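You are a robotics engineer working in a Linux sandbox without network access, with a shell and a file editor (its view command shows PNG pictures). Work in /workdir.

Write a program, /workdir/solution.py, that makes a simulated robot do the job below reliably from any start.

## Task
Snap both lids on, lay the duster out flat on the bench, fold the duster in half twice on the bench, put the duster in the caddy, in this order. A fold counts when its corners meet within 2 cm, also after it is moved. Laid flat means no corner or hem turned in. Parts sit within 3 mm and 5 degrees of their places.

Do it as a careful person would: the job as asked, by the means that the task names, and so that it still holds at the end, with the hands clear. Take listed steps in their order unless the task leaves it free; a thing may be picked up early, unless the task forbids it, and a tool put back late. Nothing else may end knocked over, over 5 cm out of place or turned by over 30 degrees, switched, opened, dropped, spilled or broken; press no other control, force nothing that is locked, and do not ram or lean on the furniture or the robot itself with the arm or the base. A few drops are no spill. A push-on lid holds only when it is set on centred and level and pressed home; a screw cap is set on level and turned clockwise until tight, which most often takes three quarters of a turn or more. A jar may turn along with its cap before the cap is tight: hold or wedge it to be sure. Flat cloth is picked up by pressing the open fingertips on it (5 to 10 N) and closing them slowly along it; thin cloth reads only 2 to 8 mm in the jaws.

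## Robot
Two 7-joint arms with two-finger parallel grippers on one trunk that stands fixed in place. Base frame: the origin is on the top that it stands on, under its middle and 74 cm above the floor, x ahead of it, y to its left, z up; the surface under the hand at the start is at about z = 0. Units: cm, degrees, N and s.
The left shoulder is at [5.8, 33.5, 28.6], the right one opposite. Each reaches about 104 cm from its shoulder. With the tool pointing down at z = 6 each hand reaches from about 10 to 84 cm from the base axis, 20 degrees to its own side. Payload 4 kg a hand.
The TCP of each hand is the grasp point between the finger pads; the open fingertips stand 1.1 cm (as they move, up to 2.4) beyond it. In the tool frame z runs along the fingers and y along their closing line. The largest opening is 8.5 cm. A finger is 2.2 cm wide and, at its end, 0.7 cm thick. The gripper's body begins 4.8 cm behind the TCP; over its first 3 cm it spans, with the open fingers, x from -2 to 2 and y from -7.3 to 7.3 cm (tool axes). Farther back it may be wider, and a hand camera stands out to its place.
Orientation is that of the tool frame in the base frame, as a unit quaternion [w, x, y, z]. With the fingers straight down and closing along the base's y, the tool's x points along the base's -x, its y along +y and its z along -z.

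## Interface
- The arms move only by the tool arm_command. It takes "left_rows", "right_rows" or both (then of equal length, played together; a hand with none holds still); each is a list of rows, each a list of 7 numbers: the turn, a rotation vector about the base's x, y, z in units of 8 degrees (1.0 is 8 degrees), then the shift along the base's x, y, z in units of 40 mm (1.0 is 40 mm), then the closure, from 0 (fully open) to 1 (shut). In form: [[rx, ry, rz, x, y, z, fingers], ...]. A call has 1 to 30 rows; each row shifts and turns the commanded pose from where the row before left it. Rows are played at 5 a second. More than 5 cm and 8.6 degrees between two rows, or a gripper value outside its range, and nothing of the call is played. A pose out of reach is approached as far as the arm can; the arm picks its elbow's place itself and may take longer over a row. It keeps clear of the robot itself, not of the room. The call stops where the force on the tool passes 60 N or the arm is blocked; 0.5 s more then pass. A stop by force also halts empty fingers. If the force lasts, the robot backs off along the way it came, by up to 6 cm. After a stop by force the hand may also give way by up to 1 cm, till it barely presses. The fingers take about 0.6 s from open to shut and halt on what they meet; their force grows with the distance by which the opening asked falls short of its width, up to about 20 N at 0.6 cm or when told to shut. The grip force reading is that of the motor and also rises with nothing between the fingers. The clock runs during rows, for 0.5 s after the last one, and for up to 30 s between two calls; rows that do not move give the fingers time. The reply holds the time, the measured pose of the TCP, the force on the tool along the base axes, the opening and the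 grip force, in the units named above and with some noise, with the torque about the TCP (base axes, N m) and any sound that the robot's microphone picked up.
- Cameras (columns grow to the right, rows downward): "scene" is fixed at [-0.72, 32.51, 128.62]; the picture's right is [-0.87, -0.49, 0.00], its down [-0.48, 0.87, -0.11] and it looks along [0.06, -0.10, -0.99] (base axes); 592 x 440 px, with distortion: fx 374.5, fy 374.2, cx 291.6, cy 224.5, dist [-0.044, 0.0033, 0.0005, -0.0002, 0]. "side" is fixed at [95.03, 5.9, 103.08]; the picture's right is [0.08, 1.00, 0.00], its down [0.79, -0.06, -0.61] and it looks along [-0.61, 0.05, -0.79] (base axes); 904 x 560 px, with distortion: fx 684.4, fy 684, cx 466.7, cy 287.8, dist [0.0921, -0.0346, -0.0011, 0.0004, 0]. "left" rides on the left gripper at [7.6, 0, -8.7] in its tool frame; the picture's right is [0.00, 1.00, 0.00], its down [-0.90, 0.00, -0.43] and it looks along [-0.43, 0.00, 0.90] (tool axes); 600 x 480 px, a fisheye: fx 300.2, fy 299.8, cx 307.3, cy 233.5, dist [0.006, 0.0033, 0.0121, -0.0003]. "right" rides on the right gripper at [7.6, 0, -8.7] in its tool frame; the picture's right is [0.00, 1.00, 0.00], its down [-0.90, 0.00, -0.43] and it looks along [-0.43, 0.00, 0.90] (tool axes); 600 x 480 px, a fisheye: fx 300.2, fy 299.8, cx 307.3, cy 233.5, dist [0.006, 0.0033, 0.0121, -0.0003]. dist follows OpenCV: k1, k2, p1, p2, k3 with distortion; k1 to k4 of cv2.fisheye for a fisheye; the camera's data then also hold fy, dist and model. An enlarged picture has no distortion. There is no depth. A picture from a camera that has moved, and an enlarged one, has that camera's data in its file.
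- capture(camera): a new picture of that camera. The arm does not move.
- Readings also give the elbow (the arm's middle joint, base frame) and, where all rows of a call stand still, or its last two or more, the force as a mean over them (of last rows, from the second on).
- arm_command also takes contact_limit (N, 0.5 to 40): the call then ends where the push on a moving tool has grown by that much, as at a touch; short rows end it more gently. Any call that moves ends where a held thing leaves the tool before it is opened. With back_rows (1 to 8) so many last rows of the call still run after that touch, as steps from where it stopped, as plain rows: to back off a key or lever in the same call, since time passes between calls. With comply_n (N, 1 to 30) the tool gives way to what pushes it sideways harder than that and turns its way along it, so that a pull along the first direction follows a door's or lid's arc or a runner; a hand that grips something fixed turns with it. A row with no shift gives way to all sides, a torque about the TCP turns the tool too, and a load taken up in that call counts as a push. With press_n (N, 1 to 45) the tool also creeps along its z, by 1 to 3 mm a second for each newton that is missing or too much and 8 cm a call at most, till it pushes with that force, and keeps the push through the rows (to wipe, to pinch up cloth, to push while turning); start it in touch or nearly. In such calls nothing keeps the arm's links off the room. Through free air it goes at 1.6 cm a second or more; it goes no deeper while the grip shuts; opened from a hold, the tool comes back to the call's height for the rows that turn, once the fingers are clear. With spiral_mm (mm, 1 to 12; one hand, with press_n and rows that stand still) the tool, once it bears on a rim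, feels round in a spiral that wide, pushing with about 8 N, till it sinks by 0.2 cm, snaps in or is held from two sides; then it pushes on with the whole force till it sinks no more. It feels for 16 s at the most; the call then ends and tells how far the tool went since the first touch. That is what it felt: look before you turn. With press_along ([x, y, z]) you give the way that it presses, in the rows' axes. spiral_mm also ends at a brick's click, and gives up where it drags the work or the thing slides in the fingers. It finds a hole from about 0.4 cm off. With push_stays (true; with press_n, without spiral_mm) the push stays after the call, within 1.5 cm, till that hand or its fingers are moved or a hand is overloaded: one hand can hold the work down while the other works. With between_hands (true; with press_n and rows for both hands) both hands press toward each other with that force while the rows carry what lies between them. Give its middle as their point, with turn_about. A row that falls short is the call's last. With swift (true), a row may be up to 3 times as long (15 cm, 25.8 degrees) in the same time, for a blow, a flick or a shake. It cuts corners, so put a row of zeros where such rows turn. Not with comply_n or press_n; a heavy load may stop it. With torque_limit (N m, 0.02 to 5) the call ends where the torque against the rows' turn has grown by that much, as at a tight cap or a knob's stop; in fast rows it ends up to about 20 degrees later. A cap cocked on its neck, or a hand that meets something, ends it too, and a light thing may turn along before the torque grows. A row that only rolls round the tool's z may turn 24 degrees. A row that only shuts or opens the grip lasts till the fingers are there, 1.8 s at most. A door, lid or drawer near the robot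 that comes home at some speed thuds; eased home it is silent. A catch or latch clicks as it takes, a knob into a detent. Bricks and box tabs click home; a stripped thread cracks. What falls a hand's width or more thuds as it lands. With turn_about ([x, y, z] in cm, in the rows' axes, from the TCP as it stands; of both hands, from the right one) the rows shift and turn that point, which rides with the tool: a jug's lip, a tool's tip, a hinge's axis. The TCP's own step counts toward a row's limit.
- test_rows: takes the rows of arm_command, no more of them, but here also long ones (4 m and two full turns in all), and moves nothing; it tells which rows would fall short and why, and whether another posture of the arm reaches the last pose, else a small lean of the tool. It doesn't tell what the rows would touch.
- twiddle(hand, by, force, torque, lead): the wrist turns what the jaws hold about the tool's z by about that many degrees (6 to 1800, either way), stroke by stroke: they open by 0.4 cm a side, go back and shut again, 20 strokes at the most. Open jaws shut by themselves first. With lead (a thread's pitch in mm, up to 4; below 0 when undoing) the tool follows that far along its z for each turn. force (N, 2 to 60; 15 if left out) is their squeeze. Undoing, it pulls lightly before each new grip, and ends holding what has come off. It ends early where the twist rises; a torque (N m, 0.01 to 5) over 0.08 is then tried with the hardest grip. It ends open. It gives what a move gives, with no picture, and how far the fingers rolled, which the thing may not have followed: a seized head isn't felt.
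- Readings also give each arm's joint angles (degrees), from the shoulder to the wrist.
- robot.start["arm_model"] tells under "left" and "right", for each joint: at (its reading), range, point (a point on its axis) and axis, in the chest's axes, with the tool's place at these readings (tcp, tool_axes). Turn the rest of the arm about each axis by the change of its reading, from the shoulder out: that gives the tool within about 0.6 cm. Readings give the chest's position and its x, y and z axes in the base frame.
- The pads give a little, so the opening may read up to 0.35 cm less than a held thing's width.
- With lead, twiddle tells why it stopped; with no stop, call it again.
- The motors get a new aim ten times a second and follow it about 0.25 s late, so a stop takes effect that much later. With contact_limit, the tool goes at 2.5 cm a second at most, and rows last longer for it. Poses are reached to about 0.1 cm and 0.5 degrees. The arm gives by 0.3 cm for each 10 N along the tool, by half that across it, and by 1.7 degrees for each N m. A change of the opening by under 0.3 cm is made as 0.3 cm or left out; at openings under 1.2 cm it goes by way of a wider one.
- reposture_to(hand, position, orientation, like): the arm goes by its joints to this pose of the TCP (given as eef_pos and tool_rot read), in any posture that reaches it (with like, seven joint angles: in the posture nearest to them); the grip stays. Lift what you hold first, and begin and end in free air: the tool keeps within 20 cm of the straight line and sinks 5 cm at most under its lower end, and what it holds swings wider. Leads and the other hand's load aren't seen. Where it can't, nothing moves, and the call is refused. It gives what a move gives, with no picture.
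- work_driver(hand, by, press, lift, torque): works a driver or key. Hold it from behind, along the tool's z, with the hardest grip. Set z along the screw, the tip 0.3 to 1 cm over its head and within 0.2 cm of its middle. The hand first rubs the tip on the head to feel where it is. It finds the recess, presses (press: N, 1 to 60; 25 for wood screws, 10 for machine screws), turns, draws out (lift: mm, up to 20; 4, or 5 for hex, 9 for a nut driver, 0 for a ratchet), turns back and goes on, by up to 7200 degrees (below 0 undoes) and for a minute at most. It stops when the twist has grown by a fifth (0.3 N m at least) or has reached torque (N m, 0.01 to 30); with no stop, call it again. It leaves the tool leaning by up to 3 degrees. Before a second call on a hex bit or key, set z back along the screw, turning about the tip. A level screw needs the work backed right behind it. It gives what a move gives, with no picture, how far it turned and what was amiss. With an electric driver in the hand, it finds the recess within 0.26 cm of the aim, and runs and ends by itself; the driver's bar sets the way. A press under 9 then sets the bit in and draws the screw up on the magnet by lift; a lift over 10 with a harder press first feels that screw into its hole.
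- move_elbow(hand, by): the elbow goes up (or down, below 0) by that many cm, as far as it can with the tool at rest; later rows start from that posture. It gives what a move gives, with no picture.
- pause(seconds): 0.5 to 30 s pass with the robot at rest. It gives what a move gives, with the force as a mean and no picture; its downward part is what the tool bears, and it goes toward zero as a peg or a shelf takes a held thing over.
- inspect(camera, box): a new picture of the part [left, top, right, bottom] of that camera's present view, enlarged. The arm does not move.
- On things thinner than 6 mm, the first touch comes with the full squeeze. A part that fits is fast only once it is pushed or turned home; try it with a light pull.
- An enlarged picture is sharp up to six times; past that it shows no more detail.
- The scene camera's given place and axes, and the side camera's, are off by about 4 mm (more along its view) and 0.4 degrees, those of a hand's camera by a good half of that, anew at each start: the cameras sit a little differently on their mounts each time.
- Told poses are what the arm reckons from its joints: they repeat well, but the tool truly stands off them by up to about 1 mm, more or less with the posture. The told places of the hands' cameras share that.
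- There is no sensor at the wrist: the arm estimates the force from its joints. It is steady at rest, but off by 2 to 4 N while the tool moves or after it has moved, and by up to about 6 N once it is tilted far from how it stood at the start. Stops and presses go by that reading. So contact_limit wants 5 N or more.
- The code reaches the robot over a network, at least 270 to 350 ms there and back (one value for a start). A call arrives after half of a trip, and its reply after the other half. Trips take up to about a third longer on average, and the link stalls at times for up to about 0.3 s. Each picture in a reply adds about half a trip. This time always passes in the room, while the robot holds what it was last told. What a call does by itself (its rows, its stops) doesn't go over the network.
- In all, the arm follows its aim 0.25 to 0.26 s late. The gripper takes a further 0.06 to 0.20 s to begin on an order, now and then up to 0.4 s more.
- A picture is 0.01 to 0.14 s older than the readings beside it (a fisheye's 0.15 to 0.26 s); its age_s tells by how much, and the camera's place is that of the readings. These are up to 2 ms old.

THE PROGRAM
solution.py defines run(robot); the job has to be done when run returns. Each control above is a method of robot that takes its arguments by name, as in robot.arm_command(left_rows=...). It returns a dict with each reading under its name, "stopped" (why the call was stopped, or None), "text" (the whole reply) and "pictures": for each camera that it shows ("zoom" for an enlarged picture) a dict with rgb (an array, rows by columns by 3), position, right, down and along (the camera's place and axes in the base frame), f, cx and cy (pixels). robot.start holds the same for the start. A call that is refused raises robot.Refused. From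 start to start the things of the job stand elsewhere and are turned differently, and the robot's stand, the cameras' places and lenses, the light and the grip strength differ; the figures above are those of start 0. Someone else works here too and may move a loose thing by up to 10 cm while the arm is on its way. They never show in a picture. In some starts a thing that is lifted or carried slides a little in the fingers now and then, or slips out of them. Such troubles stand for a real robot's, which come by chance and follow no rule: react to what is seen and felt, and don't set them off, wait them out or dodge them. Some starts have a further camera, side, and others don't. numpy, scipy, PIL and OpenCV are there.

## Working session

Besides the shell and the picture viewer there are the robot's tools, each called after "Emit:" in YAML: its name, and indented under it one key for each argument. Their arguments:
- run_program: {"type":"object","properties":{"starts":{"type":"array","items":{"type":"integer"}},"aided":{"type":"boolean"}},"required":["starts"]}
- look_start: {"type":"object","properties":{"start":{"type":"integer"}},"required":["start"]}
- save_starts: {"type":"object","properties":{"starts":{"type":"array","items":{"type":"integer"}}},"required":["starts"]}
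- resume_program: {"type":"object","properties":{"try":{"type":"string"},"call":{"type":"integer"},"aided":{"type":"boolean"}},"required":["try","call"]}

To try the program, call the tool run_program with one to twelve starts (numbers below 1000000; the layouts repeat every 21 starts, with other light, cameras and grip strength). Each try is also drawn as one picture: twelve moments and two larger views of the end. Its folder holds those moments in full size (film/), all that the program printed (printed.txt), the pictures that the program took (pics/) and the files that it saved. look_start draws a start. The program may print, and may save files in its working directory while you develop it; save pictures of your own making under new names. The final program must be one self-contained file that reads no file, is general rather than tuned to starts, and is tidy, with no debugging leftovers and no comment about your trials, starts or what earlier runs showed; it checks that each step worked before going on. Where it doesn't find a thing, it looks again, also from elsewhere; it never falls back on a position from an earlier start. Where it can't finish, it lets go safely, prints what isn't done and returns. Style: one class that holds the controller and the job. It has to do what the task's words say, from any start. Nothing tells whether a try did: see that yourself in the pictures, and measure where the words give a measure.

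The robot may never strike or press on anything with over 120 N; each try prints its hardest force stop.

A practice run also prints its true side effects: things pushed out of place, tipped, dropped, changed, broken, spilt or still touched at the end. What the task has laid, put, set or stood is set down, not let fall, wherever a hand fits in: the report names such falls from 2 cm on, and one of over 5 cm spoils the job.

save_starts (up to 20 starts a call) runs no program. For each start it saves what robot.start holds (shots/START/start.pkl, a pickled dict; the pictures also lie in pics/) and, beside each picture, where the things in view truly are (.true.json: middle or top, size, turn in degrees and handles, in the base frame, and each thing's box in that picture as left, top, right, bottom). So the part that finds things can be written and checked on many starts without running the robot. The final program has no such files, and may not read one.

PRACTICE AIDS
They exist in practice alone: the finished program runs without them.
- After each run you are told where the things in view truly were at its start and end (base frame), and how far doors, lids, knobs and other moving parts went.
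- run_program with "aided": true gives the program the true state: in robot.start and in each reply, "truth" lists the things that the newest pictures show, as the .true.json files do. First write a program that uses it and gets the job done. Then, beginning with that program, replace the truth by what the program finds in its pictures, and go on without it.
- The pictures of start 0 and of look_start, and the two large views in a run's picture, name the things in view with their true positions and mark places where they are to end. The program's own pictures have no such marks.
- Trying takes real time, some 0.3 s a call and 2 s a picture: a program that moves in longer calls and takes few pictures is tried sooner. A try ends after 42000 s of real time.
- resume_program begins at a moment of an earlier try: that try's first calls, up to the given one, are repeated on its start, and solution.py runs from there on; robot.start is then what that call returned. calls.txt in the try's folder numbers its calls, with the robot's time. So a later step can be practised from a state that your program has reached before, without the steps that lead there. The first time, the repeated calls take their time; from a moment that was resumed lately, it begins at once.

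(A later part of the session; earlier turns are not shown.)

```bash
cd /workdir; cat src/head.py src/shape.py
```

```text
"""Two-armed job: snap both tin lids on, spread the duster, fold it twice and put it in the caddy.

Units are cm, degrees and N; places are in the robot's base frame.
"""
import itertools
import re

import cv2
import numpy as np
from scipy import ndimage, optimize
from scipy.spatial.transform import Rotation

STEPS = ('snap both lids on', 'lay the duster out flat', 'fold it in half', 'fold it in half again', 'put it in the caddy')
HANDS = ('left', 'right')
SIGN = {'left': 1, 'right': -1}
TOOL_DOWN = Rotation.from_matrix(np.diag([-1.0, 1.0, -1.0]))
UPPER_ARM, FOREARM, HAND_LENGTH = 42.1, 31.4, 30.95
SHOULDER_AHEAD, SHOULDER_ASIDE = 6.0, 33.0
WRIST_GAP, CAMERA_GAP, ARM_GAP, ELBOW_RADIUS = 18.3, 17.6, 12.0, 3.5
FULL_OPENING = 8.53
# Balls that enclose a hand: toward its camera, along the closing line, behind the TCP, radius.
HAND_BALLS = np.array([[7.6, 0, 9.5, 2.3], [-4.7, 0, 10, 2.6], [0, 5.3, 6, 2.0], [0, -5.3, 6, 2.0],
                       [5.5, 2.5, 18, 3.0], [5.5, -2.5, 18, 3.0], [0, 0, HAND_LENGTH, 7.5]])


def unit(vector):
    return np.asarray(vector, float) / max(np.linalg.norm(vector), 1e-9)


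def heading(degrees):
    return np.array([np.cos(np.radians(degrees)), np.sin(np.radians(degrees))])


def bearing(vector):
    return np.degrees(np.arctan2(vector[1], vector[0]))


def wrap(degrees, period=360.0):
    return (degrees + period / 2) % period - period / 2


def left_of(vector):
    return np.array([-vector[1], vector[0]])


def distance(a, b):
    return float(np.linalg.norm(np.subtract(a, b)))


def tip_depth(opening):
    """How far the fingertips stand beyond the TCP at this opening."""
    return np.sqrt(5.715 ** 2 - (opening / 2 - 0.6) ** 2) - 3.305


def tool_rotation(yaw, lean):
    """Fingers down, turned by yaw; lean (degrees, a level vector) tips the wrist that way."""
    tip = Rotation.from_rotvec([-lean[1], lean[0], 0.0], degrees=True)
    return tip * Rotation.from_euler('z', yaw, degrees=True) * TOOL_DOWN


def up_of(lean):
    """A hand's axis, from the fingertips toward the wrist, at a lean or at each of many."""
    lean = np.radians(lean)
    tilt = np.linalg.norm(lean, axis=-1, keepdims=True)
    return np.concatenate([lean * np.sinc(tilt / np.pi), np.cos(tilt)], -1)


def wrist_of(aim):
    return aim[..., :3] + HAND_LENGTH * up_of(aim[..., 4:6])


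def tilt_of(aim):
    return aim[4:6] @ heading(aim[3])


def middle_of(points):
    return np.mean(list(points), axis=0)


def tip_aims(xy, height, yaw, opening, tilts, pitches):
    """Aims that hold the fingertips at a place, tilted about their closing line and pitched along it."""
    lean = np.outer(tilts, heading(yaw)) + np.outer(pitches, heading(yaw + 90))
    up, depth = up_of(lean), tip_depth(opening)
    heel = 1.1 * np.abs(np.sin(np.radians(tilts))) + (0.75 + opening / 2) * np.abs(np.sin(np.radians(pitches)))
    return np.column_stack([xy + up[:, :2] * (depth - 0.5), height + depth * up[:, 2] + heel,
                            np.full(len(lean), yaw), lean, np.full(len(lean), opening)])


def hand_balls(aims):
    """The middles of the balls that enclose a hand, at each of these aims."""
    up = up_of(aims[:, 4:6])
    closing = np.cross(up, np.column_stack([*heading(aims[:, 3]), np.zeros(len(aims))]))
    closing /= np.linalg.norm(closing, axis=1, keepdims=True)
    return aims[:, None, :3] + HAND_BALLS[:, :3] @ np.stack([np.cross(up, closing), closing, up], 1)


def arm_chain(model, angles):
    """An arm at these joint angles, from the chest: its joints' axes and places, and its tool's place and rotation."""
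    turn, shift, axes, points = np.eye(3), np.zeros(3), [], []
    for axis, point, angle in zip(model['axis'], model['point'], np.radians(np.subtract(angles, model['at']))):
        axes.append(turn @ unit(axis))
        points.append(turn @ point + shift)
        step = cv2.Rodrigues(angle * axes[-1])[0]
        turn, shift = step @ turn, step @ (shift - points[-1]) + points[-1]
    return np.array(axes), np.array(points), turn @ model['tcp'] + shift, Rotation.from_matrix(turn @ np.transpose(model['tool_axes']))


def row_between(aim, goal):
    turn = tool_rotation(goal[3], goal[4:6]) * tool_rotation(aim[3], aim[4:6]).inv()
    row = [*(turn.as_rotvec(degrees=True) / 8), *((goal[:3] - aim[:3]) / 4), np.clip(1 - goal[6] / FULL_OPENING, 0, 1)]
    return [float(value) for value in row]


def project(picture, points):
    """Pixels at which points of the base frame show in a picture."""
    offset = np.asarray(points, float) - picture['position']
    x, y, z = offset @ picture['right'], offset @ picture['down'], offset @ picture['along']
    k = picture.get('dist')
    if picture.get('model') == 'fisheye':
        radius = np.hypot(x, y) + 1e-12
        angle = np.arctan2(radius, z)
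        scale = angle * np.polyval([k[3], k[2], k[1], k[0], 1.0], angle ** 2) / radius
        u, v = x * scale, y * scale
    else:
        u, v = x / np.maximum(z, 1e-3), y / np.maximum(z, 1e-3)
        if k is not None:
            r2 = np.minimum(u * u + v * v, 2.0)
            scale = np.polyval([k[4], k[1], k[0], 1.0], r2)
            u, v = (u * scale + 2 * k[2] * u * v + k[3] * (r2 + 2 * u * u),
                    v * scale + k[2] * (r2 + 2 * v * v) + 2 * k[3] * u * v)
    return np.stack([picture['cx'] + picture['f'] * u, picture['cy'] + picture.get('fy', picture['f']) * v], -1)


def sample(picture, points):
    """Colours of a picture at a grid of points, and which of the points it shows."""
    pixels = project(picture, points).astype(np.float32)
    rows, columns = picture['rgb'].shape[:2]
    shown = (pixels[..., 0] > 1) & (pixels[..., 0] < columns - 2) & (pixels[..., 1] > 1) & (pixels[..., 1] < rows - 2)
    colours = cv2.remap(picture['rgb'].astype(np.float32), pixels[..., 0], pixels[..., 1], cv2.INTER_LINEAR)
    return colours, shown


def axes_of(picture):
    return np.array([picture['right'], picture['down'], picture['along']])


def mount_error(picture, aim):
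    """How far a hand's camera sits from its told place, along its own axes, by where it shows the pads' dark edges."""
    edges = np.vstack([np.linspace([0.9, 0.0, 0.0], [-0.9, 0.0, 0.0], 12), np.linspace([-1.1, 0.0, -0.3], [-1.1, 0.0, -2.0], 12)])
    sides = [(edges + [0.0, aim[6] / 2 + inside, tip_depth(aim[6])]) * [1, sign, 1] for inside in (0.07, -0.07) for sign in (-1, 1)]
    points, error = aim[:3] + tool_rotation(aim[3], aim[4:6]).apply(np.vstack(sides)), np.zeros(3)
    for step in (0.08, 0.02):
        errors = error + step * (np.indices((21, 21, 21)).reshape(3, -1).T - 10) * [1.0, 1.0, 1.6]
        colours, _ = sample(picture, points - (errors @ axes_of(picture))[:, None])
        on_pad, off_pad = np.split(np.log(colours[..., 0] + 10), 2, axis=1)
        contrast = np.clip(off_pad - on_pad, -0.2, 0.8).mean(axis=1)
        error = errors[np.argmax(contrast)]
    return error * (contrast.max() > 0.25)


def yellowness(colours):
    logs = np.log(colours + 4.0)
    return 2 * logs[..., 1] - logs[..., 0] - logs[..., 2]


def top_view(picture, low, high, height, step):
    """The picture redrawn from above on the level plane at this height; rows run along x."""
    x, y = np.meshgrid(np.arange(low[0], high[0], step), np.arange(low[1], high[1], step), indexing='ij')
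    return sample(picture, np.stack([x, y, np.full_like(x, height)], -1))


SIDE = 31.2
LAYER = 0.12
PINCH = 4.6
GATHERED = 1.3
SCOOP_PITCH, OVERHANG, INSET, TAB = 28.0, 1.3, 1.9, 2.4
CELL = 0.15
WORK_LOW, WORK_HIGH = np.array([8.0, -62.0]), np.array([66.0, 62.0])


def cloth_mask(picture, height):
    """The largest yellow patch on the bench as a top-view mask, and whether all of it is in view."""
    colours, shown = top_view(picture, WORK_LOW, WORK_HIGH, height, CELL)
    colours = cv2.GaussianBlur(colours, (0, 0), 0.7)
    yellow = yellowness(colours)
    warm = shown & (colours[..., 0] > 1.25 * colours[..., 2]) & (colours[..., 0] > 50) & (np.abs(yellow - 0.1) < 0.2)
    wood = np.median(yellow[warm]) if warm.any() else 0.1
    mask = ndimage.binary_opening((yellow > wood + 0.17) & shown & (colours[..., 0] > 35), iterations=1)
    labels, count = ndimage.label(ndimage.binary_closing(mask, iterations=3))
    if count == 0:
        return None, False
    mask = ndimage.binary_fill_holes(labels == 1 + np.argmax(np.bincount(labels.ravel())[1:]))
    if mask.sum() * CELL ** 2 < 50:
        return None, False
    rim = ndimage.binary_dilation(mask, iterations=5) & ~mask
    hidden = ~shown | (colours[..., 0] < 0.3 * np.median(colours[..., 0][mask]))
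    return mask, (rim & hidden).sum() < 0.03 * rim.sum()


def outline_of(mask, spacing=0.25):
    """The edge of a mask as evenly spaced points, anticlockwise seen from above."""
    contour = max(cv2.findContours(mask.astype(np.uint8), cv2.RETR_EXTERNAL, cv2.CHAIN_APPROX_NONE)[0], key=len)
    points = ndimage.gaussian_filter1d(contour[:, 0, ::-1] * CELL + WORK_LOW, 1.5, axis=0, mode='wrap')
    if cv2.contourArea(points.astype(np.float32), oriented=True) < 0:
        points = points[::-1]
    closed = np.vstack([points, points[:1]])
    along = np.r_[0, np.cumsum(np.linalg.norm(np.diff(closed, axis=0), axis=1))]
    marks = np.arange(0, along[-1], spacing)
    return np.stack([np.interp(marks, along, closed[:, axis]) for axis in (0, 1)], -1)


def area_of(outline):
    return cv2.contourArea(outline.astype(np.float32))


def tips_of(outline, reach=14):
    """The outline's convex corners, each with its place, its angle and the way into the cloth."""
    ahead, behind = np.roll(outline, -reach, 0) - outline, np.roll(outline, reach, 0) - outline
    angles = (bearing(behind.T) - bearing(ahead.T)) % 360
    tips = []
    for index in np.flatnonzero((angles == ndimage.minimum_filter1d(angles, 17, mode='wrap')) & (angles < 150)):
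        inward = heading(bearing(ahead[index]) + angles[index] / 2)
        tips.append({'index': index, 'point': outline[index], 'angle': angles[index], 'inward': inward})
    return tips


def whole_edges(outline, tips, corner):
    """Pairs of tips that may lie on one hem, each after its doubt; corner is a tip known to be the cloth's own."""
    pairs = []
    for first, second in itertools.permutations(tips, 2):
        steps = (second['index'] - first['index']) % len(outline)
        length = distance(first['point'], second['point'])
        if not 0.55 * SIDE < length < 1.25 * SIDE or steps > len(outline) / 2:
            continue
        stretch = np.roll(outline, -first['index'], 0)[:steps] - first['point']
        bow = stretch @ left_of(unit(second['point'] - first['point']))
        doubt = (max(0.0, SIDE - 1.0 - length) / 2.5 + max(0.0, length - SIDE - 0.7) / 1.0
                 + max(0.0, -bow.min() - 0.4) / 0.8 + max(0.0, bow.max() - 1.0) / 2.0)
        for tip in (first, second):
            if corner and tip['index'] == corner['index']:
                doubt -= 1.0
            else:
                doubt += max(0.0, tip['angle'] - 98) / 15 + max(0.0, 80 - tip['angle']) / 25
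        pairs.append((doubt, first, second))
    return pairs


def nearly_flat(outline):
    return area_of(outline) > 0.93 * SIDE ** 2 and np.abs(side_lengths(fit_quad(outline)) - SIDE).max() < 2.0


def front_hem(outline, laid):
    """The two ends, anticlockwise, of a hem that faces about +x; or None.

    Unless the duster is nearly flat, that has to be a clean side which hung lowest as it was laid.
    """
    pairs = [(doubt, first['point'], second['point']) for doubt, first, second in whole_edges(outline, tips_of(outline), None)
             if doubt < 1.5 and abs(bearing(second['point'] - first['point']) - 90) < 30]
    if pairs and laid and laid['way'][0] < -0.5:
        return min(pairs, key=lambda pair: pair[0])[1:]
    quad = fit_quad(outline)
    return max(zip(quad, np.roll(quad, -1, 0)), key=lambda ends: ends[1][1] - ends[0][1]) if nearly_flat(outline) else None


def straight_run(outline, index, sense):
    """For how many points the outline runs straight on from an index, anticlockwise (sense 1) or clockwise."""
    points = outline[(index + sense * np.arange(min(4 * int(SIDE), len(outline) // 2))) % len(outline)]
    for count in range(16, len(points)):
        off = (points[4:count] - points[4]) @ left_of(unit(points[count] - points[4]))
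        if (sense * off).min() < -0.7 or (sense * off).max() > 1.1:
            return count - 6
    return len(points) - 1


def trailing_tip(outline, laid):
    """The tip that came down first as the duster was laid, which is one of its own corners."""
    return min(tips_of(outline), key=lambda tip: tip['point'] @ laid['way'] + 0.04 * abs(tip['angle'] - 85), default=None)


def hold_points(outline, laid):
    """Pairs of points to hang the duster from, anticlockwise along its outline, the most promising first.

    Best are the two ends of a hem. Next best is a corner with a point far along one of its hems.
    The side by which it was last held is left out: it may be a fold that only looks like a hem.
    """
    tips = tips_of(outline)
    tail = trailing_tip(outline, laid) if laid else None
    if laid:
        head = (outline @ laid['way']).max()
        held = lambda tip: tip['point'] @ laid['way'] > head - (7.0 if laid['hands'] == 2 else 4.0)
    pairs = []
    for doubt, first, second in whole_edges(outline, tips, tail):
        count = held(first) + held(second) if laid else 0
        if count < (laid['hands'] if laid else 1):
            pairs.append((doubt + 1.0 * count + 1.5 * (not laid), first['point'], second['point']))
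    for sense in (1, -1) if tail else ():
        run = straight_run(outline, tail['index'], sense)
        far = outline[(tail['index'] + sense * max(run - 4, 72)) % len(outline)]
        pairs.append((5.0 - run / 60, *(tail['point'], far)[::sense]))
    return [pair[1:] for pair in sorted(pairs, key=lambda pair: pair[0]) if pair[0] < (5.0 if tail else 3.0)]


def drag_tips(outline, laid, misses):
    """Tips to drag the duster by, the likeliest corner first; each miss moves on to the next."""
    tail = trailing_tip(outline, laid) if laid else None
    tips = sorted(tips_of(outline), key=lambda tip: abs(tip['angle'] - 65) - 100 * (tail is not None and tip['index'] == tail['index']))
    middle = outline.mean(axis=0)
    tips += [{'point': point, 'inward': unit(middle - point)} for point in outline[::len(outline) // 8]]
    return tips[misses % len(tips):] + tips[:misses % len(tips)]


def pinch_spot(outline, point, yaw, opening, caution):
    """The place nearest to a point of the outline where fingers turned by yaw find enough cloth between them."""
    axes, step = np.array([heading(yaw), heading(yaw + 90)]), 0.1
    patch = np.zeros((241, 241), np.uint8)
    cv2.fillPoly(patch, [np.round((outline - point) @ axes.T / step + 120).astype(np.int32)], 1)
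    cover = cv2.blur(patch.astype(np.float32), (int((2.9 + 2 * caution) / step) | 1, int((opening + 1.5 + caution) / step) | 1))
    across, along = (np.indices(patch.shape) - 120) * step
    cost = np.hypot(along, across) + 7.5 * (1 - cover) + 20 * np.maximum(0, 0.6 - cover)
    best = np.unravel_index(np.argmin(cost), cost.shape)
    return point + np.array([along[best], across[best]]) @ axes


def fit_quad(outline):
    """The four corners, anticlockwise, of the straight-sided figure that fits an outline best."""
    quad = cv2.boxPoints(cv2.minAreaRect(outline.astype(np.float32))).astype(float)
    if cv2.contourArea(quad.astype(np.float32), oriented=True) < 0:
        quad = quad[::-1]
    for band in (2.5, 1.0):
        lines = []
        for start, end in zip(quad, np.roll(quad, -1, 0)):
            way = unit(end - start)
            along, off = (outline - start) @ way, (outline - start) @ left_of(way)
            near = (np.abs(off) < band) & (np.abs(along / distance(start, end) - 0.5) < 0.38)
            if near.sum() < 8:
                return quad
            line = cv2.fitLine(outline[near].astype(np.float32), cv2.DIST_HUBER, 0.15, 0.01, 0.01).ravel()
            normal = left_of(line[:2])
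            lines.append([*normal, normal @ line[2:]])
        lines = np.array(lines, float)
        quad = np.array([np.linalg.lstsq(lines[[k - 1, k], :2], lines[[k - 1, k], 2], rcond=None)[0] for k in range(4)])
    return quad


def side_lengths(quad):
    return np.linalg.norm(np.roll(quad, -1, 0) - quad, axis=1)


def flat_faults(outline):
    """How far an outline falls short of the spread square: at its worst corner, and along its hems."""
    quad = fit_quad(outline)
    corner = max(np.linalg.norm(outline - point, axis=1).min() for point in quad)
    dent = max(cv2.pointPolygonTest(quad.astype(np.float32), (float(x), float(y)), True) for x, y in outline)
    return corner, max(dent, np.abs(side_lengths(quad) - SIDE).max())


def fold_fault(outline, layers):
    """How far the worst side of an outline is from that of the duster folded in so many layers.

    A long side counts most: it shows corners that miss each other, a short one only a round crease.
    """
    excess = np.sort(side_lengths(fit_quad(outline))) - SIDE / 2 * np.array([1, 1, 4 / layers, 4 / layers])
    return max(excess.max(), -0.55 * excess.min())


def corner_of(mask, guess, outward):
    """The corner of a squarely lying cloth that is near a guess and points outward (the signs of x and y); or the guess."""
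    offsets = (guess - np.argwhere(mask) * CELL - WORK_LOW) * outward
    offsets = offsets[(np.abs(offsets - 2.0) < 5.5).all(1)]
    found = []
    for axis in (0, 1):
        edges = [offsets[np.abs(offsets[:, 1 - axis] - across) < 0.3, axis].min(initial=9.0) for across in (1.5, 2.2, 2.9, 3.6, 4.3)]
        found.append(np.median(edges) + 0.1)
    return guess - outward * np.where(np.abs(found) < 3.0, found, 0.0)
```

```bash
cd /workdir; cat src/motion.py src/dev.py
```

```text
class Job:
    """The controller of both arms, and the job that it does with them.

    A hand's aim is [x, y, z, yaw, lean_x, lean_y, opening]. Yaw is kept unwrapped so that the
    wrist never turns through its stop.
    """

    def __init__(self, robot):
        self.robot = robot
        self.reading = robot.start
        if 'arm_model' not in robot.start: import pickle; robot.start['arm_model'] = pickle.load(open('/workdir/shots/0/start.pkl', 'rb'))['arm_model']  #DEV
        self.shoulder, self.aim, self.mount = {}, {}, {}
        self.chest = np.array(robot.start['chest position'])
        for hand in HANDS:
            self.shoulder[hand] = self.chest + [SHOULDER_AHEAD, SIGN[hand] * SHOULDER_ASIDE, 0.0]
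            opening = self.opening(hand)
            self.aim[hand] = np.array([0, 0, 0, 0, 0, 0, 0.0 if opening < 1.5 else min(opening, FULL_OPENING)])
            self.resync(hand)
        self.wall = -np.inf
        self.front_edge = self.caddy = None
        self.snapped, self.lid_fast = False, [False, False]

    # ------------------------------------------------------------------ readings

    def position(self, hand):
        return np.array(self.reading[hand + '_eef_pos'], float)

    def opening(self, hand):
        return self.reading[hand + '_gripper_width']

    def holds(self, hand):
        return self.opening(hand) > self.aim[hand][6] + 0.06

    def force(self, hand):
        return np.array(self.reading[hand + '_contact_force'], float)

    def azimuth(self, hand, point):
        return bearing(np.asarray(point[:2]) - self.shoulder[hand][:2])

    def resync(self, hand):
        """Take the measured pose as the hand's aim."""
        w, x, y, z = self.reading[hand + '_tool_rot']
        rotation = Rotation.from_quat([x, y, z, w])
        up = -rotation.apply([0, 0, 1])
        lean = unit(up[:2]) * np.degrees(np.arccos(np.clip(up[2], -1, 1)))
        yaw = (tool_rotation(0, lean).inv() * rotation).as_rotvec(degrees=True)[2]
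        roll = self.reading[hand + '_joint angles'][6] * -SIGN[hand]
        about = self.azimuth(hand, self.position(hand)) + roll - 180
        self.aim[hand][:6] = [*self.position(hand), about + wrap(-yaw - about), *lean]

    # ------------------------------------------------------------------ reach

    def upright(self, hand, aims):
        """An arm with its elbow up, at each of these aims.

        Gives the wrist's distance from the shoulder, in all and on the level, the wrist's bend,
        how far the elbow is out from the shoulder, and the elbow's y.
        """
        wrist = wrist_of(aims) - self.shoulder[hand]
        span, level = np.linalg.norm(wrist, axis=1), np.linalg.norm(wrist[:, :2], axis=1)
        bend = np.arccos(np.clip((span ** 2 + FOREARM ** 2 - UPPER_ARM ** 2) / (2 * span * FOREARM), -1, 1))
        rise = np.arcsin(wrist[:, 2] / span) - bend
        forearm = np.column_stack([wrist[:, :2] * (np.cos(rise) / level)[:, None], np.sin(rise)])
        kink = np.degrees(np.arccos(np.clip(-(forearm * up_of(aims[:, 4:6])).sum(1), -1, 1)))
        return span, level, kink, level - FOREARM * np.cos(rise), wrist_of(aims)[:, 1] - FOREARM * forearm[:, 1]

    def in_reach(self, hand, aims, margin=0.0):
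        """Which of these aims keep the elbow and the wrist's bend in range, and the elbow and the hand clear of the room."""
        span, level, kink, _, elbow_y = self.upright(hand, aims)
        return ((span > 24.9 + margin) & (span < 72.6 - margin) & (level > 14) & (kink < 113 - margin)
                & (elbow_y > self.wall + ELBOW_RADIUS + 3.0) & self.in_clear(aims))

    def cramp(self, hand, aims):
        """How near each aim brings an arm to the postures in which its elbow swings out by itself.

        Those are a plumb upper arm, a straight wrist and a tightly bent elbow.
        """
        span, _, kink, ahead, _ = self.upright(hand, aims)
        return 4 * np.maximum(0, 6 - ahead) + 1.5 * np.maximum(0, 28 - kink) + 4 * np.maximum(0, 28 - span)

    def in_clear(self, aims):
        """Which of these aims keep a hand's bulk off the wall, the bench and the caddy."""
        balls, radius = hand_balls(aims), HAND_BALLS[:, 3]
        ground = np.zeros(balls.shape[:2])
        if self.caddy is not None:
            local = in_caddy(self.caddy, balls[..., :2])
            over = (np.abs(local) < CADDY_SIZE / 2 + radius[:, None]).all(-1)
            ground = over * np.where(local[..., 1] > SHELF_FROM - radius, LIDS_TOP, CADDY_TOP)
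        return ((balls[..., 1] - radius > self.wall) & (balls[..., 2] - radius > ground)).all(1)

    def pose(self, hand, xy, z, yaw=None, opening=None, lean=(0.0, 0.0)):
        """An aim at this place, which departs from the given lean only as far as reach demands."""
        aim = self.aim[hand]
        aim = np.array([*xy[:2], z, aim[3] if yaw is None else yaw, *lean, aim[6] if opening is None else opening])
        extra = np.stack(np.meshgrid(*[np.arange(-44, 45, 2.0)] * 2), -1).reshape(-1, 2)
        aims = np.tile(aim, (len(extra), 1))
        aims[:, 4:6] += extra
        reached = self.in_reach(hand, aims)
        return aims[reached][np.argmin(np.linalg.norm(extra[reached], axis=1))] if reached.any() else aim

    def yaw_for(self, hand, xy, yaw, period=360.0, prefer=-180.0):
        """The turn equal to yaw (within the period) that is nearest a chosen point of the wrist's range."""
        middle = self.azimuth(hand, xy) + prefer
        return middle + wrap(yaw - middle, period)

    def eased(self, hand, xy, yaw):
        """A place for the fingertips, whose yaw gives way a little where the wrist nears its stop."""
        roll = yaw - self.azimuth(hand, xy) + 180
        return xy, yaw - np.sign(roll) * np.clip(abs(roll) - 155, 0, 25)

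    def tip_poses(self, places, height, opening, tilts=None, pitch=(0.0, 0.0), stiffness=None):
        """Aims that put fingertips at places {hand: (xy, yaw)} with the wrists apart, and their cost; or None.

        The hands keep as near as they can to tilts, one for each, and to pitch, a level vector.
        The pitch gives way only where it has a stiffness, which weighs it against the tilt.
        """
        gives = [0] if stiffness is None else [0, -3, 3, -6, 6, -10, 10, -15, 15, -21, 21, -28, 28, -36, 36]
        tilt, give = (grid.ravel() for grid in np.meshgrid(np.arange(-36, 37, 2.0), gives))
        aims, costs = [], []
        for hand, (xy, yaw) in places.items():
            choices = tip_aims(xy, height, yaw, opening, tilt, heading(yaw + 90) @ pitch + give)
            reached = self.in_reach(hand, choices, 0.3)
            if abs(yaw - self.azimuth(hand, xy) + 180) > 168 or not reached.any():
                return None
            aims.append(choices[reached])
            cost = (tilt - (tilts[hand] if tilts else 0.0)) ** 2
            costs.append((cost + stiffness * give ** 2 + self.cramp(hand, choices) ** 2 if stiffness else cost)[reached])
        cost = costs[0]
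        if len(places) == 2:
            (first, yaw), (second, other_yaw) = places.values()
            span, line = distance(first, second), unit(second - first)
            gaps = (wrist_of(aims[1])[None, :, :2] - wrist_of(aims[0])[:, None, :2]) @ line
            camera_between = max(-heading(yaw) @ line, heading(other_yaw) @ line) > 0.5
            needed = max(WRIST_GAP, camera_between * (span + 2.8 * (CAMERA_GAP - span)))
            cost = np.where(gaps > needed, costs[0][:, None] + costs[1][None], np.inf)
        if np.isinf(cost.min()):
            return None
        best = np.unravel_index(np.argmin(cost), cost.shape)
        return {**{hand: choices[index] for hand, choices, index in zip(places, aims, best)}, 'cost': np.sqrt(cost.min())}

    # ------------------------------------------------------------------ motion

    def paths(self, legs, step, turn_step):
        """Each hand's aims, one a row, through waypoints; a leg may give its own step or rows."""
        hands = [hand for hand in HANDS if any(hand in leg for leg in legs)]
        paths = {hand: [self.aim[hand]] for hand in hands}
        for leg in legs:
            count = leg.get('rows', 1)
            for hand in hands:
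                change = leg.get(hand, paths[hand][-1]) - paths[hand][-1]
                turn = abs(change[3]) + np.linalg.norm(change[4:6])
                count = max(count, np.linalg.norm(change[:3]) / leg.get('step', step), turn / turn_step)
            for hand in hands:
                last = paths[hand][-1]
                paths[hand] += list(np.linspace(last, leg.get(hand, last), int(np.ceil(count - 1e-6)) + 1)[1:])
        return paths

    def elbow_path(self, hand, path):
        """Where an elbow will be at each aim of a path, as the joints follow that path with the least motion."""
        angles, elbows = np.array(self.reading[hand + '_joint angles'], float), []
        for aim in [*path[1:], path[-1]]:
            axes, points, tcp, rotation = arm_chain(self.robot.start['arm_model'][hand], angles)
            elbows.append(self.chest + points[3])
            miss = np.r_[aim[:3] - self.chest - tcp, (tool_rotation(aim[3], aim[4:6]) * rotation.inv()).as_rotvec()]
            step = np.linalg.pinv(np.vstack([np.cross(axes, tcp - points).T, axes.T])) @ miss
            angles += np.clip(np.degrees(step), -25, 25)
        return np.array(elbows)

    def clears_wall(self, paths, margin=0.0):
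        """Whether the right elbow keeps off the wall along these paths, or at least comes no nearer to it."""
        if 'right' not in paths:
            return True
        ys = self.elbow_path('right', paths['right'])[:, 1]
        return ys.min() > min(self.wall + ELBOW_RADIUS + margin, ys[0] - 0.5)

    def arms_apart(self, paths):
        """Whether the arms keep clear of each other along these paths."""
        arms = []
        for hand, path in paths.items():
            aims = np.array(path)
            joints = [self.shoulder[hand], self.elbow_path(hand, path), wrist_of(aims), (wrist_of(aims) + aims[:, :3]) / 2]
            arms.append(np.vstack([np.linspace(start, end, 8) for start, end in zip(joints, joints[1:])]))
        self.least = 99 if len(arms) < 2 else np.linalg.norm(arms[0][:, None] - arms[1][None], axis=-1).min()  #DEV
        return len(arms) < 2 or np.linalg.norm(arms[0][:, None] - arms[1][None], axis=-1).min() > ARM_GAP

    def can_move(self, *legs):
        """Whether the arms keep clear through these waypoints, and the robot finds every one of them in reach."""
        legs = [{hand: leg[hand] for hand in HANDS if hand in leg} for leg in legs]
        paths = self.paths(legs, 4.5, 8.2)
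        if not (self.clears_wall(paths, 2.0) and self.arms_apart(paths)):
            self.note('TEST model', self.clears_wall(paths, 2.0), self.arms_apart(paths), round(self.least, 1))  #DEV
            return False
        paths = self.paths(legs, 40.0, 70.0)
        rows = {hand + '_rows': [row_between(*pair) for pair in zip(path, path[1:])][:30] for hand, path in paths.items()}
        text = self.robot.test_rows(**rows)['text']
        if 'every row is in reach' not in text: self.note('TEST', text[:300])  #DEV
        return 'every row is in reach' in text

    def move(self, *legs, step=4.5, holding=(), **options):
        """Go through waypoints, each of which gives hands their next aim. True if the hands got there.

        Cloth that only brushes past the fingers can end a call; the move then goes on, unless one
        of the hands named as holding has come empty.
        """
        paths = self.paths(legs, step, 8.2)
        if not self.clears_wall(paths):
            self.raise_elbow('right')
            self.note('NOTE Wall guard', self.clears_wall(paths))  #DEV
            if not self.clears_wall(paths):
                return False
        last = len(next(iter(paths.values()))) - 1
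        for first in range(0, last, 30):
            parts = {hand: path[first:first + 31] for hand, path in paths.items()}
            rows = {hand + '_rows': [row_between(*pair) for pair in zip(part, part[1:])] for hand, part in parts.items()}
            self.reading = self.robot.arm_command(**rows, **options)
            self.aim.update({hand: part[-1].copy() for hand, part in parts.items()})
            self.snapped |= bool(re.search(r'heard:.*snap', self.reading['text']))
            self.trace(paths, options)  #DEV
            held = all(map(self.holds, holding))
            if self.reading['stopped'] or any(distance(self.aim[hand][:3], self.position(hand)) > 1.5 for hand in parts):
                for hand in parts:
                    self.resync(hand)
                brushed = re.search(r'row (\d+)[^;]*left the tool', self.reading['text'])
                rest = range(min(first + int(brushed[1]) + 1, last), last + 1) if brushed and held else ()
                return bool(rest) and self.move(*({hand: paths[hand][row] for hand in paths} for row in rest), holding=holding, **options)
            if not held:
                return False
        return True

    def raise_elbow(self, hand):
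        """Swing an elbow that has drifted aside back up, with the hand at rest."""
        try:
            self.reading = self.robot.move_elbow(hand=hand, by=15)
        except self.robot.Refused:
            pass

    def straighten(self, hand):
        """Bring an arm whose elbow has swung aside back to its upright posture."""
        if abs(self.reading[hand + '_joint angles'][2]) < 45:
            return
        aim = self.park(hand)
        aim[3] = self.yaw_for(hand, aim[:2], aim[3], 360.0)
        sense, azimuth = -SIGN[hand], self.azimuth(hand, aim[:2])
        x, y, z, w = tool_rotation(aim[3], aim[4:6]).as_quat()
        like = [sense * azimuth, 20.0, 0.0, 90.0, 0.0, 70.0, sense * (aim[3] - azimuth + 180)]
        try:
            self.reading = self.robot.reposture_to(hand=hand, position=aim[:3].tolist(), orientation=[w, x, y, z], like=like)
        except self.robot.Refused as error:
            self.note('REPOSTURE refused', error)  #DEV
            return
        self.note('REPOSTURE', hand, self.reading[hand + '_joint angles'], self.reading['text'][:200])  #DEV
        self.resync(hand)

    def shifted(self, hand, x=0.0, y=0.0, z=0.0, opening=None):
        aim = self.aim[hand] + [x, y, z, 0, 0, 0, 0]
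        if opening is not None:
            aim[6] = opening
        return aim

    def picture(self, hand):
        """A picture of a hand's camera, with that camera's place set right as far as it is known."""
        picture = self.capture(camera=hand)['pictures'][hand]
        return {**picture, 'position': picture['position'] + self.mount.get(hand, np.zeros(3)) @ axes_of(picture)}
    truth = None
    t0 = None
    def note(self, *a):
        with open('log.txt', 'a') as f: print(*a, file=f)
    def trace(self, paths, options):
        import time
        r = self.reading
        if r.get('truth'): self.truth = r['truth']
        now = time.time(); self.t0 = self.t0 or now
        s = f"  . t={r['clock']} ({now-self.t0:.0f}s)"
        for h in paths:
            s += f" {h[0].upper()} {np.round(self.position(h),1).tolist()} y{self.aim[h][3]:.0f} l{np.linalg.norm(self.aim[h][4:6]):.0f} F{np.round(self.force(h)).astype(int).tolist()} w{self.opening(h)} g{r[h+'_grip_force']}"
            e = distance(self.position(h), self.aim[h][:3])
            if e > 0.5 and not r['stopped']: s += f' OFF{e:.1f}'
        if options: s += ' ' + str(options)
        ex = [l for l in r['text'].split('\n') if not l.startswith(('left_', 'right_', 'chest', 'clock', 'right joints', 'left joints'))]
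        self.note(s, ' | '.join(ex)[:330])
    def things(self, name):
        return [t for t in (self.truth or self.robot.start.get('truth') or []) if t['name'] == name]
    def lid_note(self, tag, picture, **k):
        import pickle
        f = lambda v: np.round(np.array(v, float), 2).tolist() if v is not None else None
        self.note('LID', tag, {a: f(b) for a, b in k.items()}, 'true', [(t['centre'][:2], t['foot_top_z'][0], t['tilt']) for t in self.things('pot lid')])
        if picture is not None:
            self.nsave += 1
            pickle.dump(dict(pic=picture, truth=self.truth), open(f'l{self.nsave:02d}_{tag}.pkl', 'wb'))
    def du(self, tag=''):
        t = self.things('duster')
        if not t: return None
        t = t[0]
        c = np.array(t['own_corners']); d = lambda i, j: round(distance(c[i], c[j]), 1)
        self.note('DUSTER', tag, 'own', t['own_corners'], 'open', t['lies_open'], 'top', t['top_z'], 'sides', d(0, 1), d(1, 2), d(2, 3), d(3, 0), 'diag', d(0, 2), d(1, 3))
        return np.array(t['own_corners'])
    nsave = 0
    def dump(self, pic, tag, marks=(), low=(14, -14), high=(60, 54), outline=None):
        import pickle
        self.nsave += 1
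        t = self.things('duster')
        col, _ = top_view(pic, low, high, 0.2, 0.125)
        im = np.ascontiguousarray(col.clip(0, 255).astype(np.uint8)[:, :, ::-1])
        px = lambda p: (int((p[1]-low[1])*8), int((p[0]-low[0])*8))
        if outline is not None:
            for p in outline[::2]: im[min(max(px(p)[1], 0), im.shape[0]-1), min(max(px(p)[0], 0), im.shape[1]-1)] = 0
        if t:
            for k, c in enumerate(t[0]['own_corners']):
                cv2.circle(im, px(c), 3, (255, 0, 0), 1); cv2.putText(im, f'{k}', px(np.add(c, 0.5)), 0, 0.6, (255, 0, 0), 2)
        for m in marks: cv2.circle(im, px(m), 6, (0, 0, 255), 2)
        cv2.imwrite(f'v{self.nsave:02d}_{tag}.png', im)
        pickle.dump(dict(pic=pic, truth=t), open(f'v{self.nsave:02d}_{tag}.pkl', 'wb'))
    def true_caddy(self):
        t = [t for t in self.things('caddy') if 'top' in t]
        if not t: return np.zeros(3)
        t = t[0]
        return np.array([*(t['top'][:2] + 3.6 * heading(t['yaw'] + 270)), wrap(t['yaw'] + 180)])
    def true_wall(self):
        t = self.things('bench') or [t for t in self.robot.start.get('truth', []) if t['name'] == 'bench']
        return t[0]['top'][1] - 81 + 0.7 if t else 0
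    def gaps(self, tag, way):
        if not self.things('duster'): return
        c = np.array(self.things('duster')[0]['own_corners']); r = (c - c.mean(0))
        d = sorted(round(distance(a, b), 1) for a, b in itertools.combinations(c, 2))
        self.note('GAPS', tag, 'along', (r[:, :2] @ way).round(1), 'across', (r[:, :2] @ left_of(way)).round(1), 'z', c[:, 2], 'top', self.things('duster')[0]['top_z'], 'max', d[1] if d[-1] > 25 else d[-1])
    def halves(self, plan):
        if not self.things('duster'): return
        c = np.array(self.things('duster')[0]['own_corners'])[:, :2]; m = np.mean([self.position(h)[:2] for h in HANDS], 0)
        self.note('HALVES', ((c - m) @ heading(plan['line'] - 90)).round(1))
    def key(self):
        return int(round(self.robot.start['pictures']['scene']['position'][0]*100 + self.robot.start['pictures']['scene']['position'][1]*100))

    views = {}
    def peek(self, tag, centre, size=9.0, camera='side'):
        if camera not in self.views or camera in HANDS:
            try: self.views[camera] = self.picture(camera)
            except self.robot.Refused: camera = 'scene'; self.views[camera] = self.picture(camera)
        view = self.views[camera]
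        c = np.array([*centre[:2], centre[2] if len(centre) > 2 else 1.5])
        pts = [c + size*(a*np.array(view['right']) + b*np.array(view['down'])) for a in (-1, 1) for b in (-.75, .75)]
        z = self.enlarged(camera, view, pts)
        self.nsave += 1
        cv2.imwrite(f'p{self.nsave:02d}_{tag}.png', cv2.resize(z['rgb'][:, :, ::-1], (480, 360), interpolation=cv2.INTER_AREA))
    filming = False
    def film(self, tag):
        if self.filming:
            hs = [h for h in HANDS if self.opening(h) < 7] or HANDS
            c = np.mean([self.position(h) for h in hs], 0)
            self.peek(tag, [c[0], c[1], max(2, c[2] - 4)], 18.0)
    lagging = False
    def lag(self, tag, plan):
        if not self.lagging or not self.things('duster'): return
        c = np.array(self.things('duster')[0]['own_corners'])[:, :2]; ax = heading(plan['line'] - 90)
        if self.lagging == 2: self.peek(f'{tag}', self.position('left') - [0, 0, 1.5], 4.5, 'left')
        if tag is None: self.c0 = c; return
        self.note('LAG', tag, ((c - self.c0) @ ax).round(1), [self.opening(h) for h in HANDS], [round(self.force(h)[2]) for h in HANDS])

    def enlarged(self, camera, view, points):
        """An enlarged picture of the part of a camera's view that holds these points."""
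        pixels = project(view, points)
        rows, columns = view['rgb'].shape[:2]
        low, high = np.maximum(pixels.min(0), 0), np.minimum(pixels.max(0), [columns - 1, rows - 1])
        reply = self.robot.inspect(camera=camera, box=[int(value) for value in (*low, *high)])
        self.truth = reply.get('truth', self.truth)  #DEV
        return reply['pictures']['zoom']

    def capture(self, camera):
        reply = self.robot.capture(camera=camera)
        self.truth = reply.get('truth', self.truth)
        return reply
```

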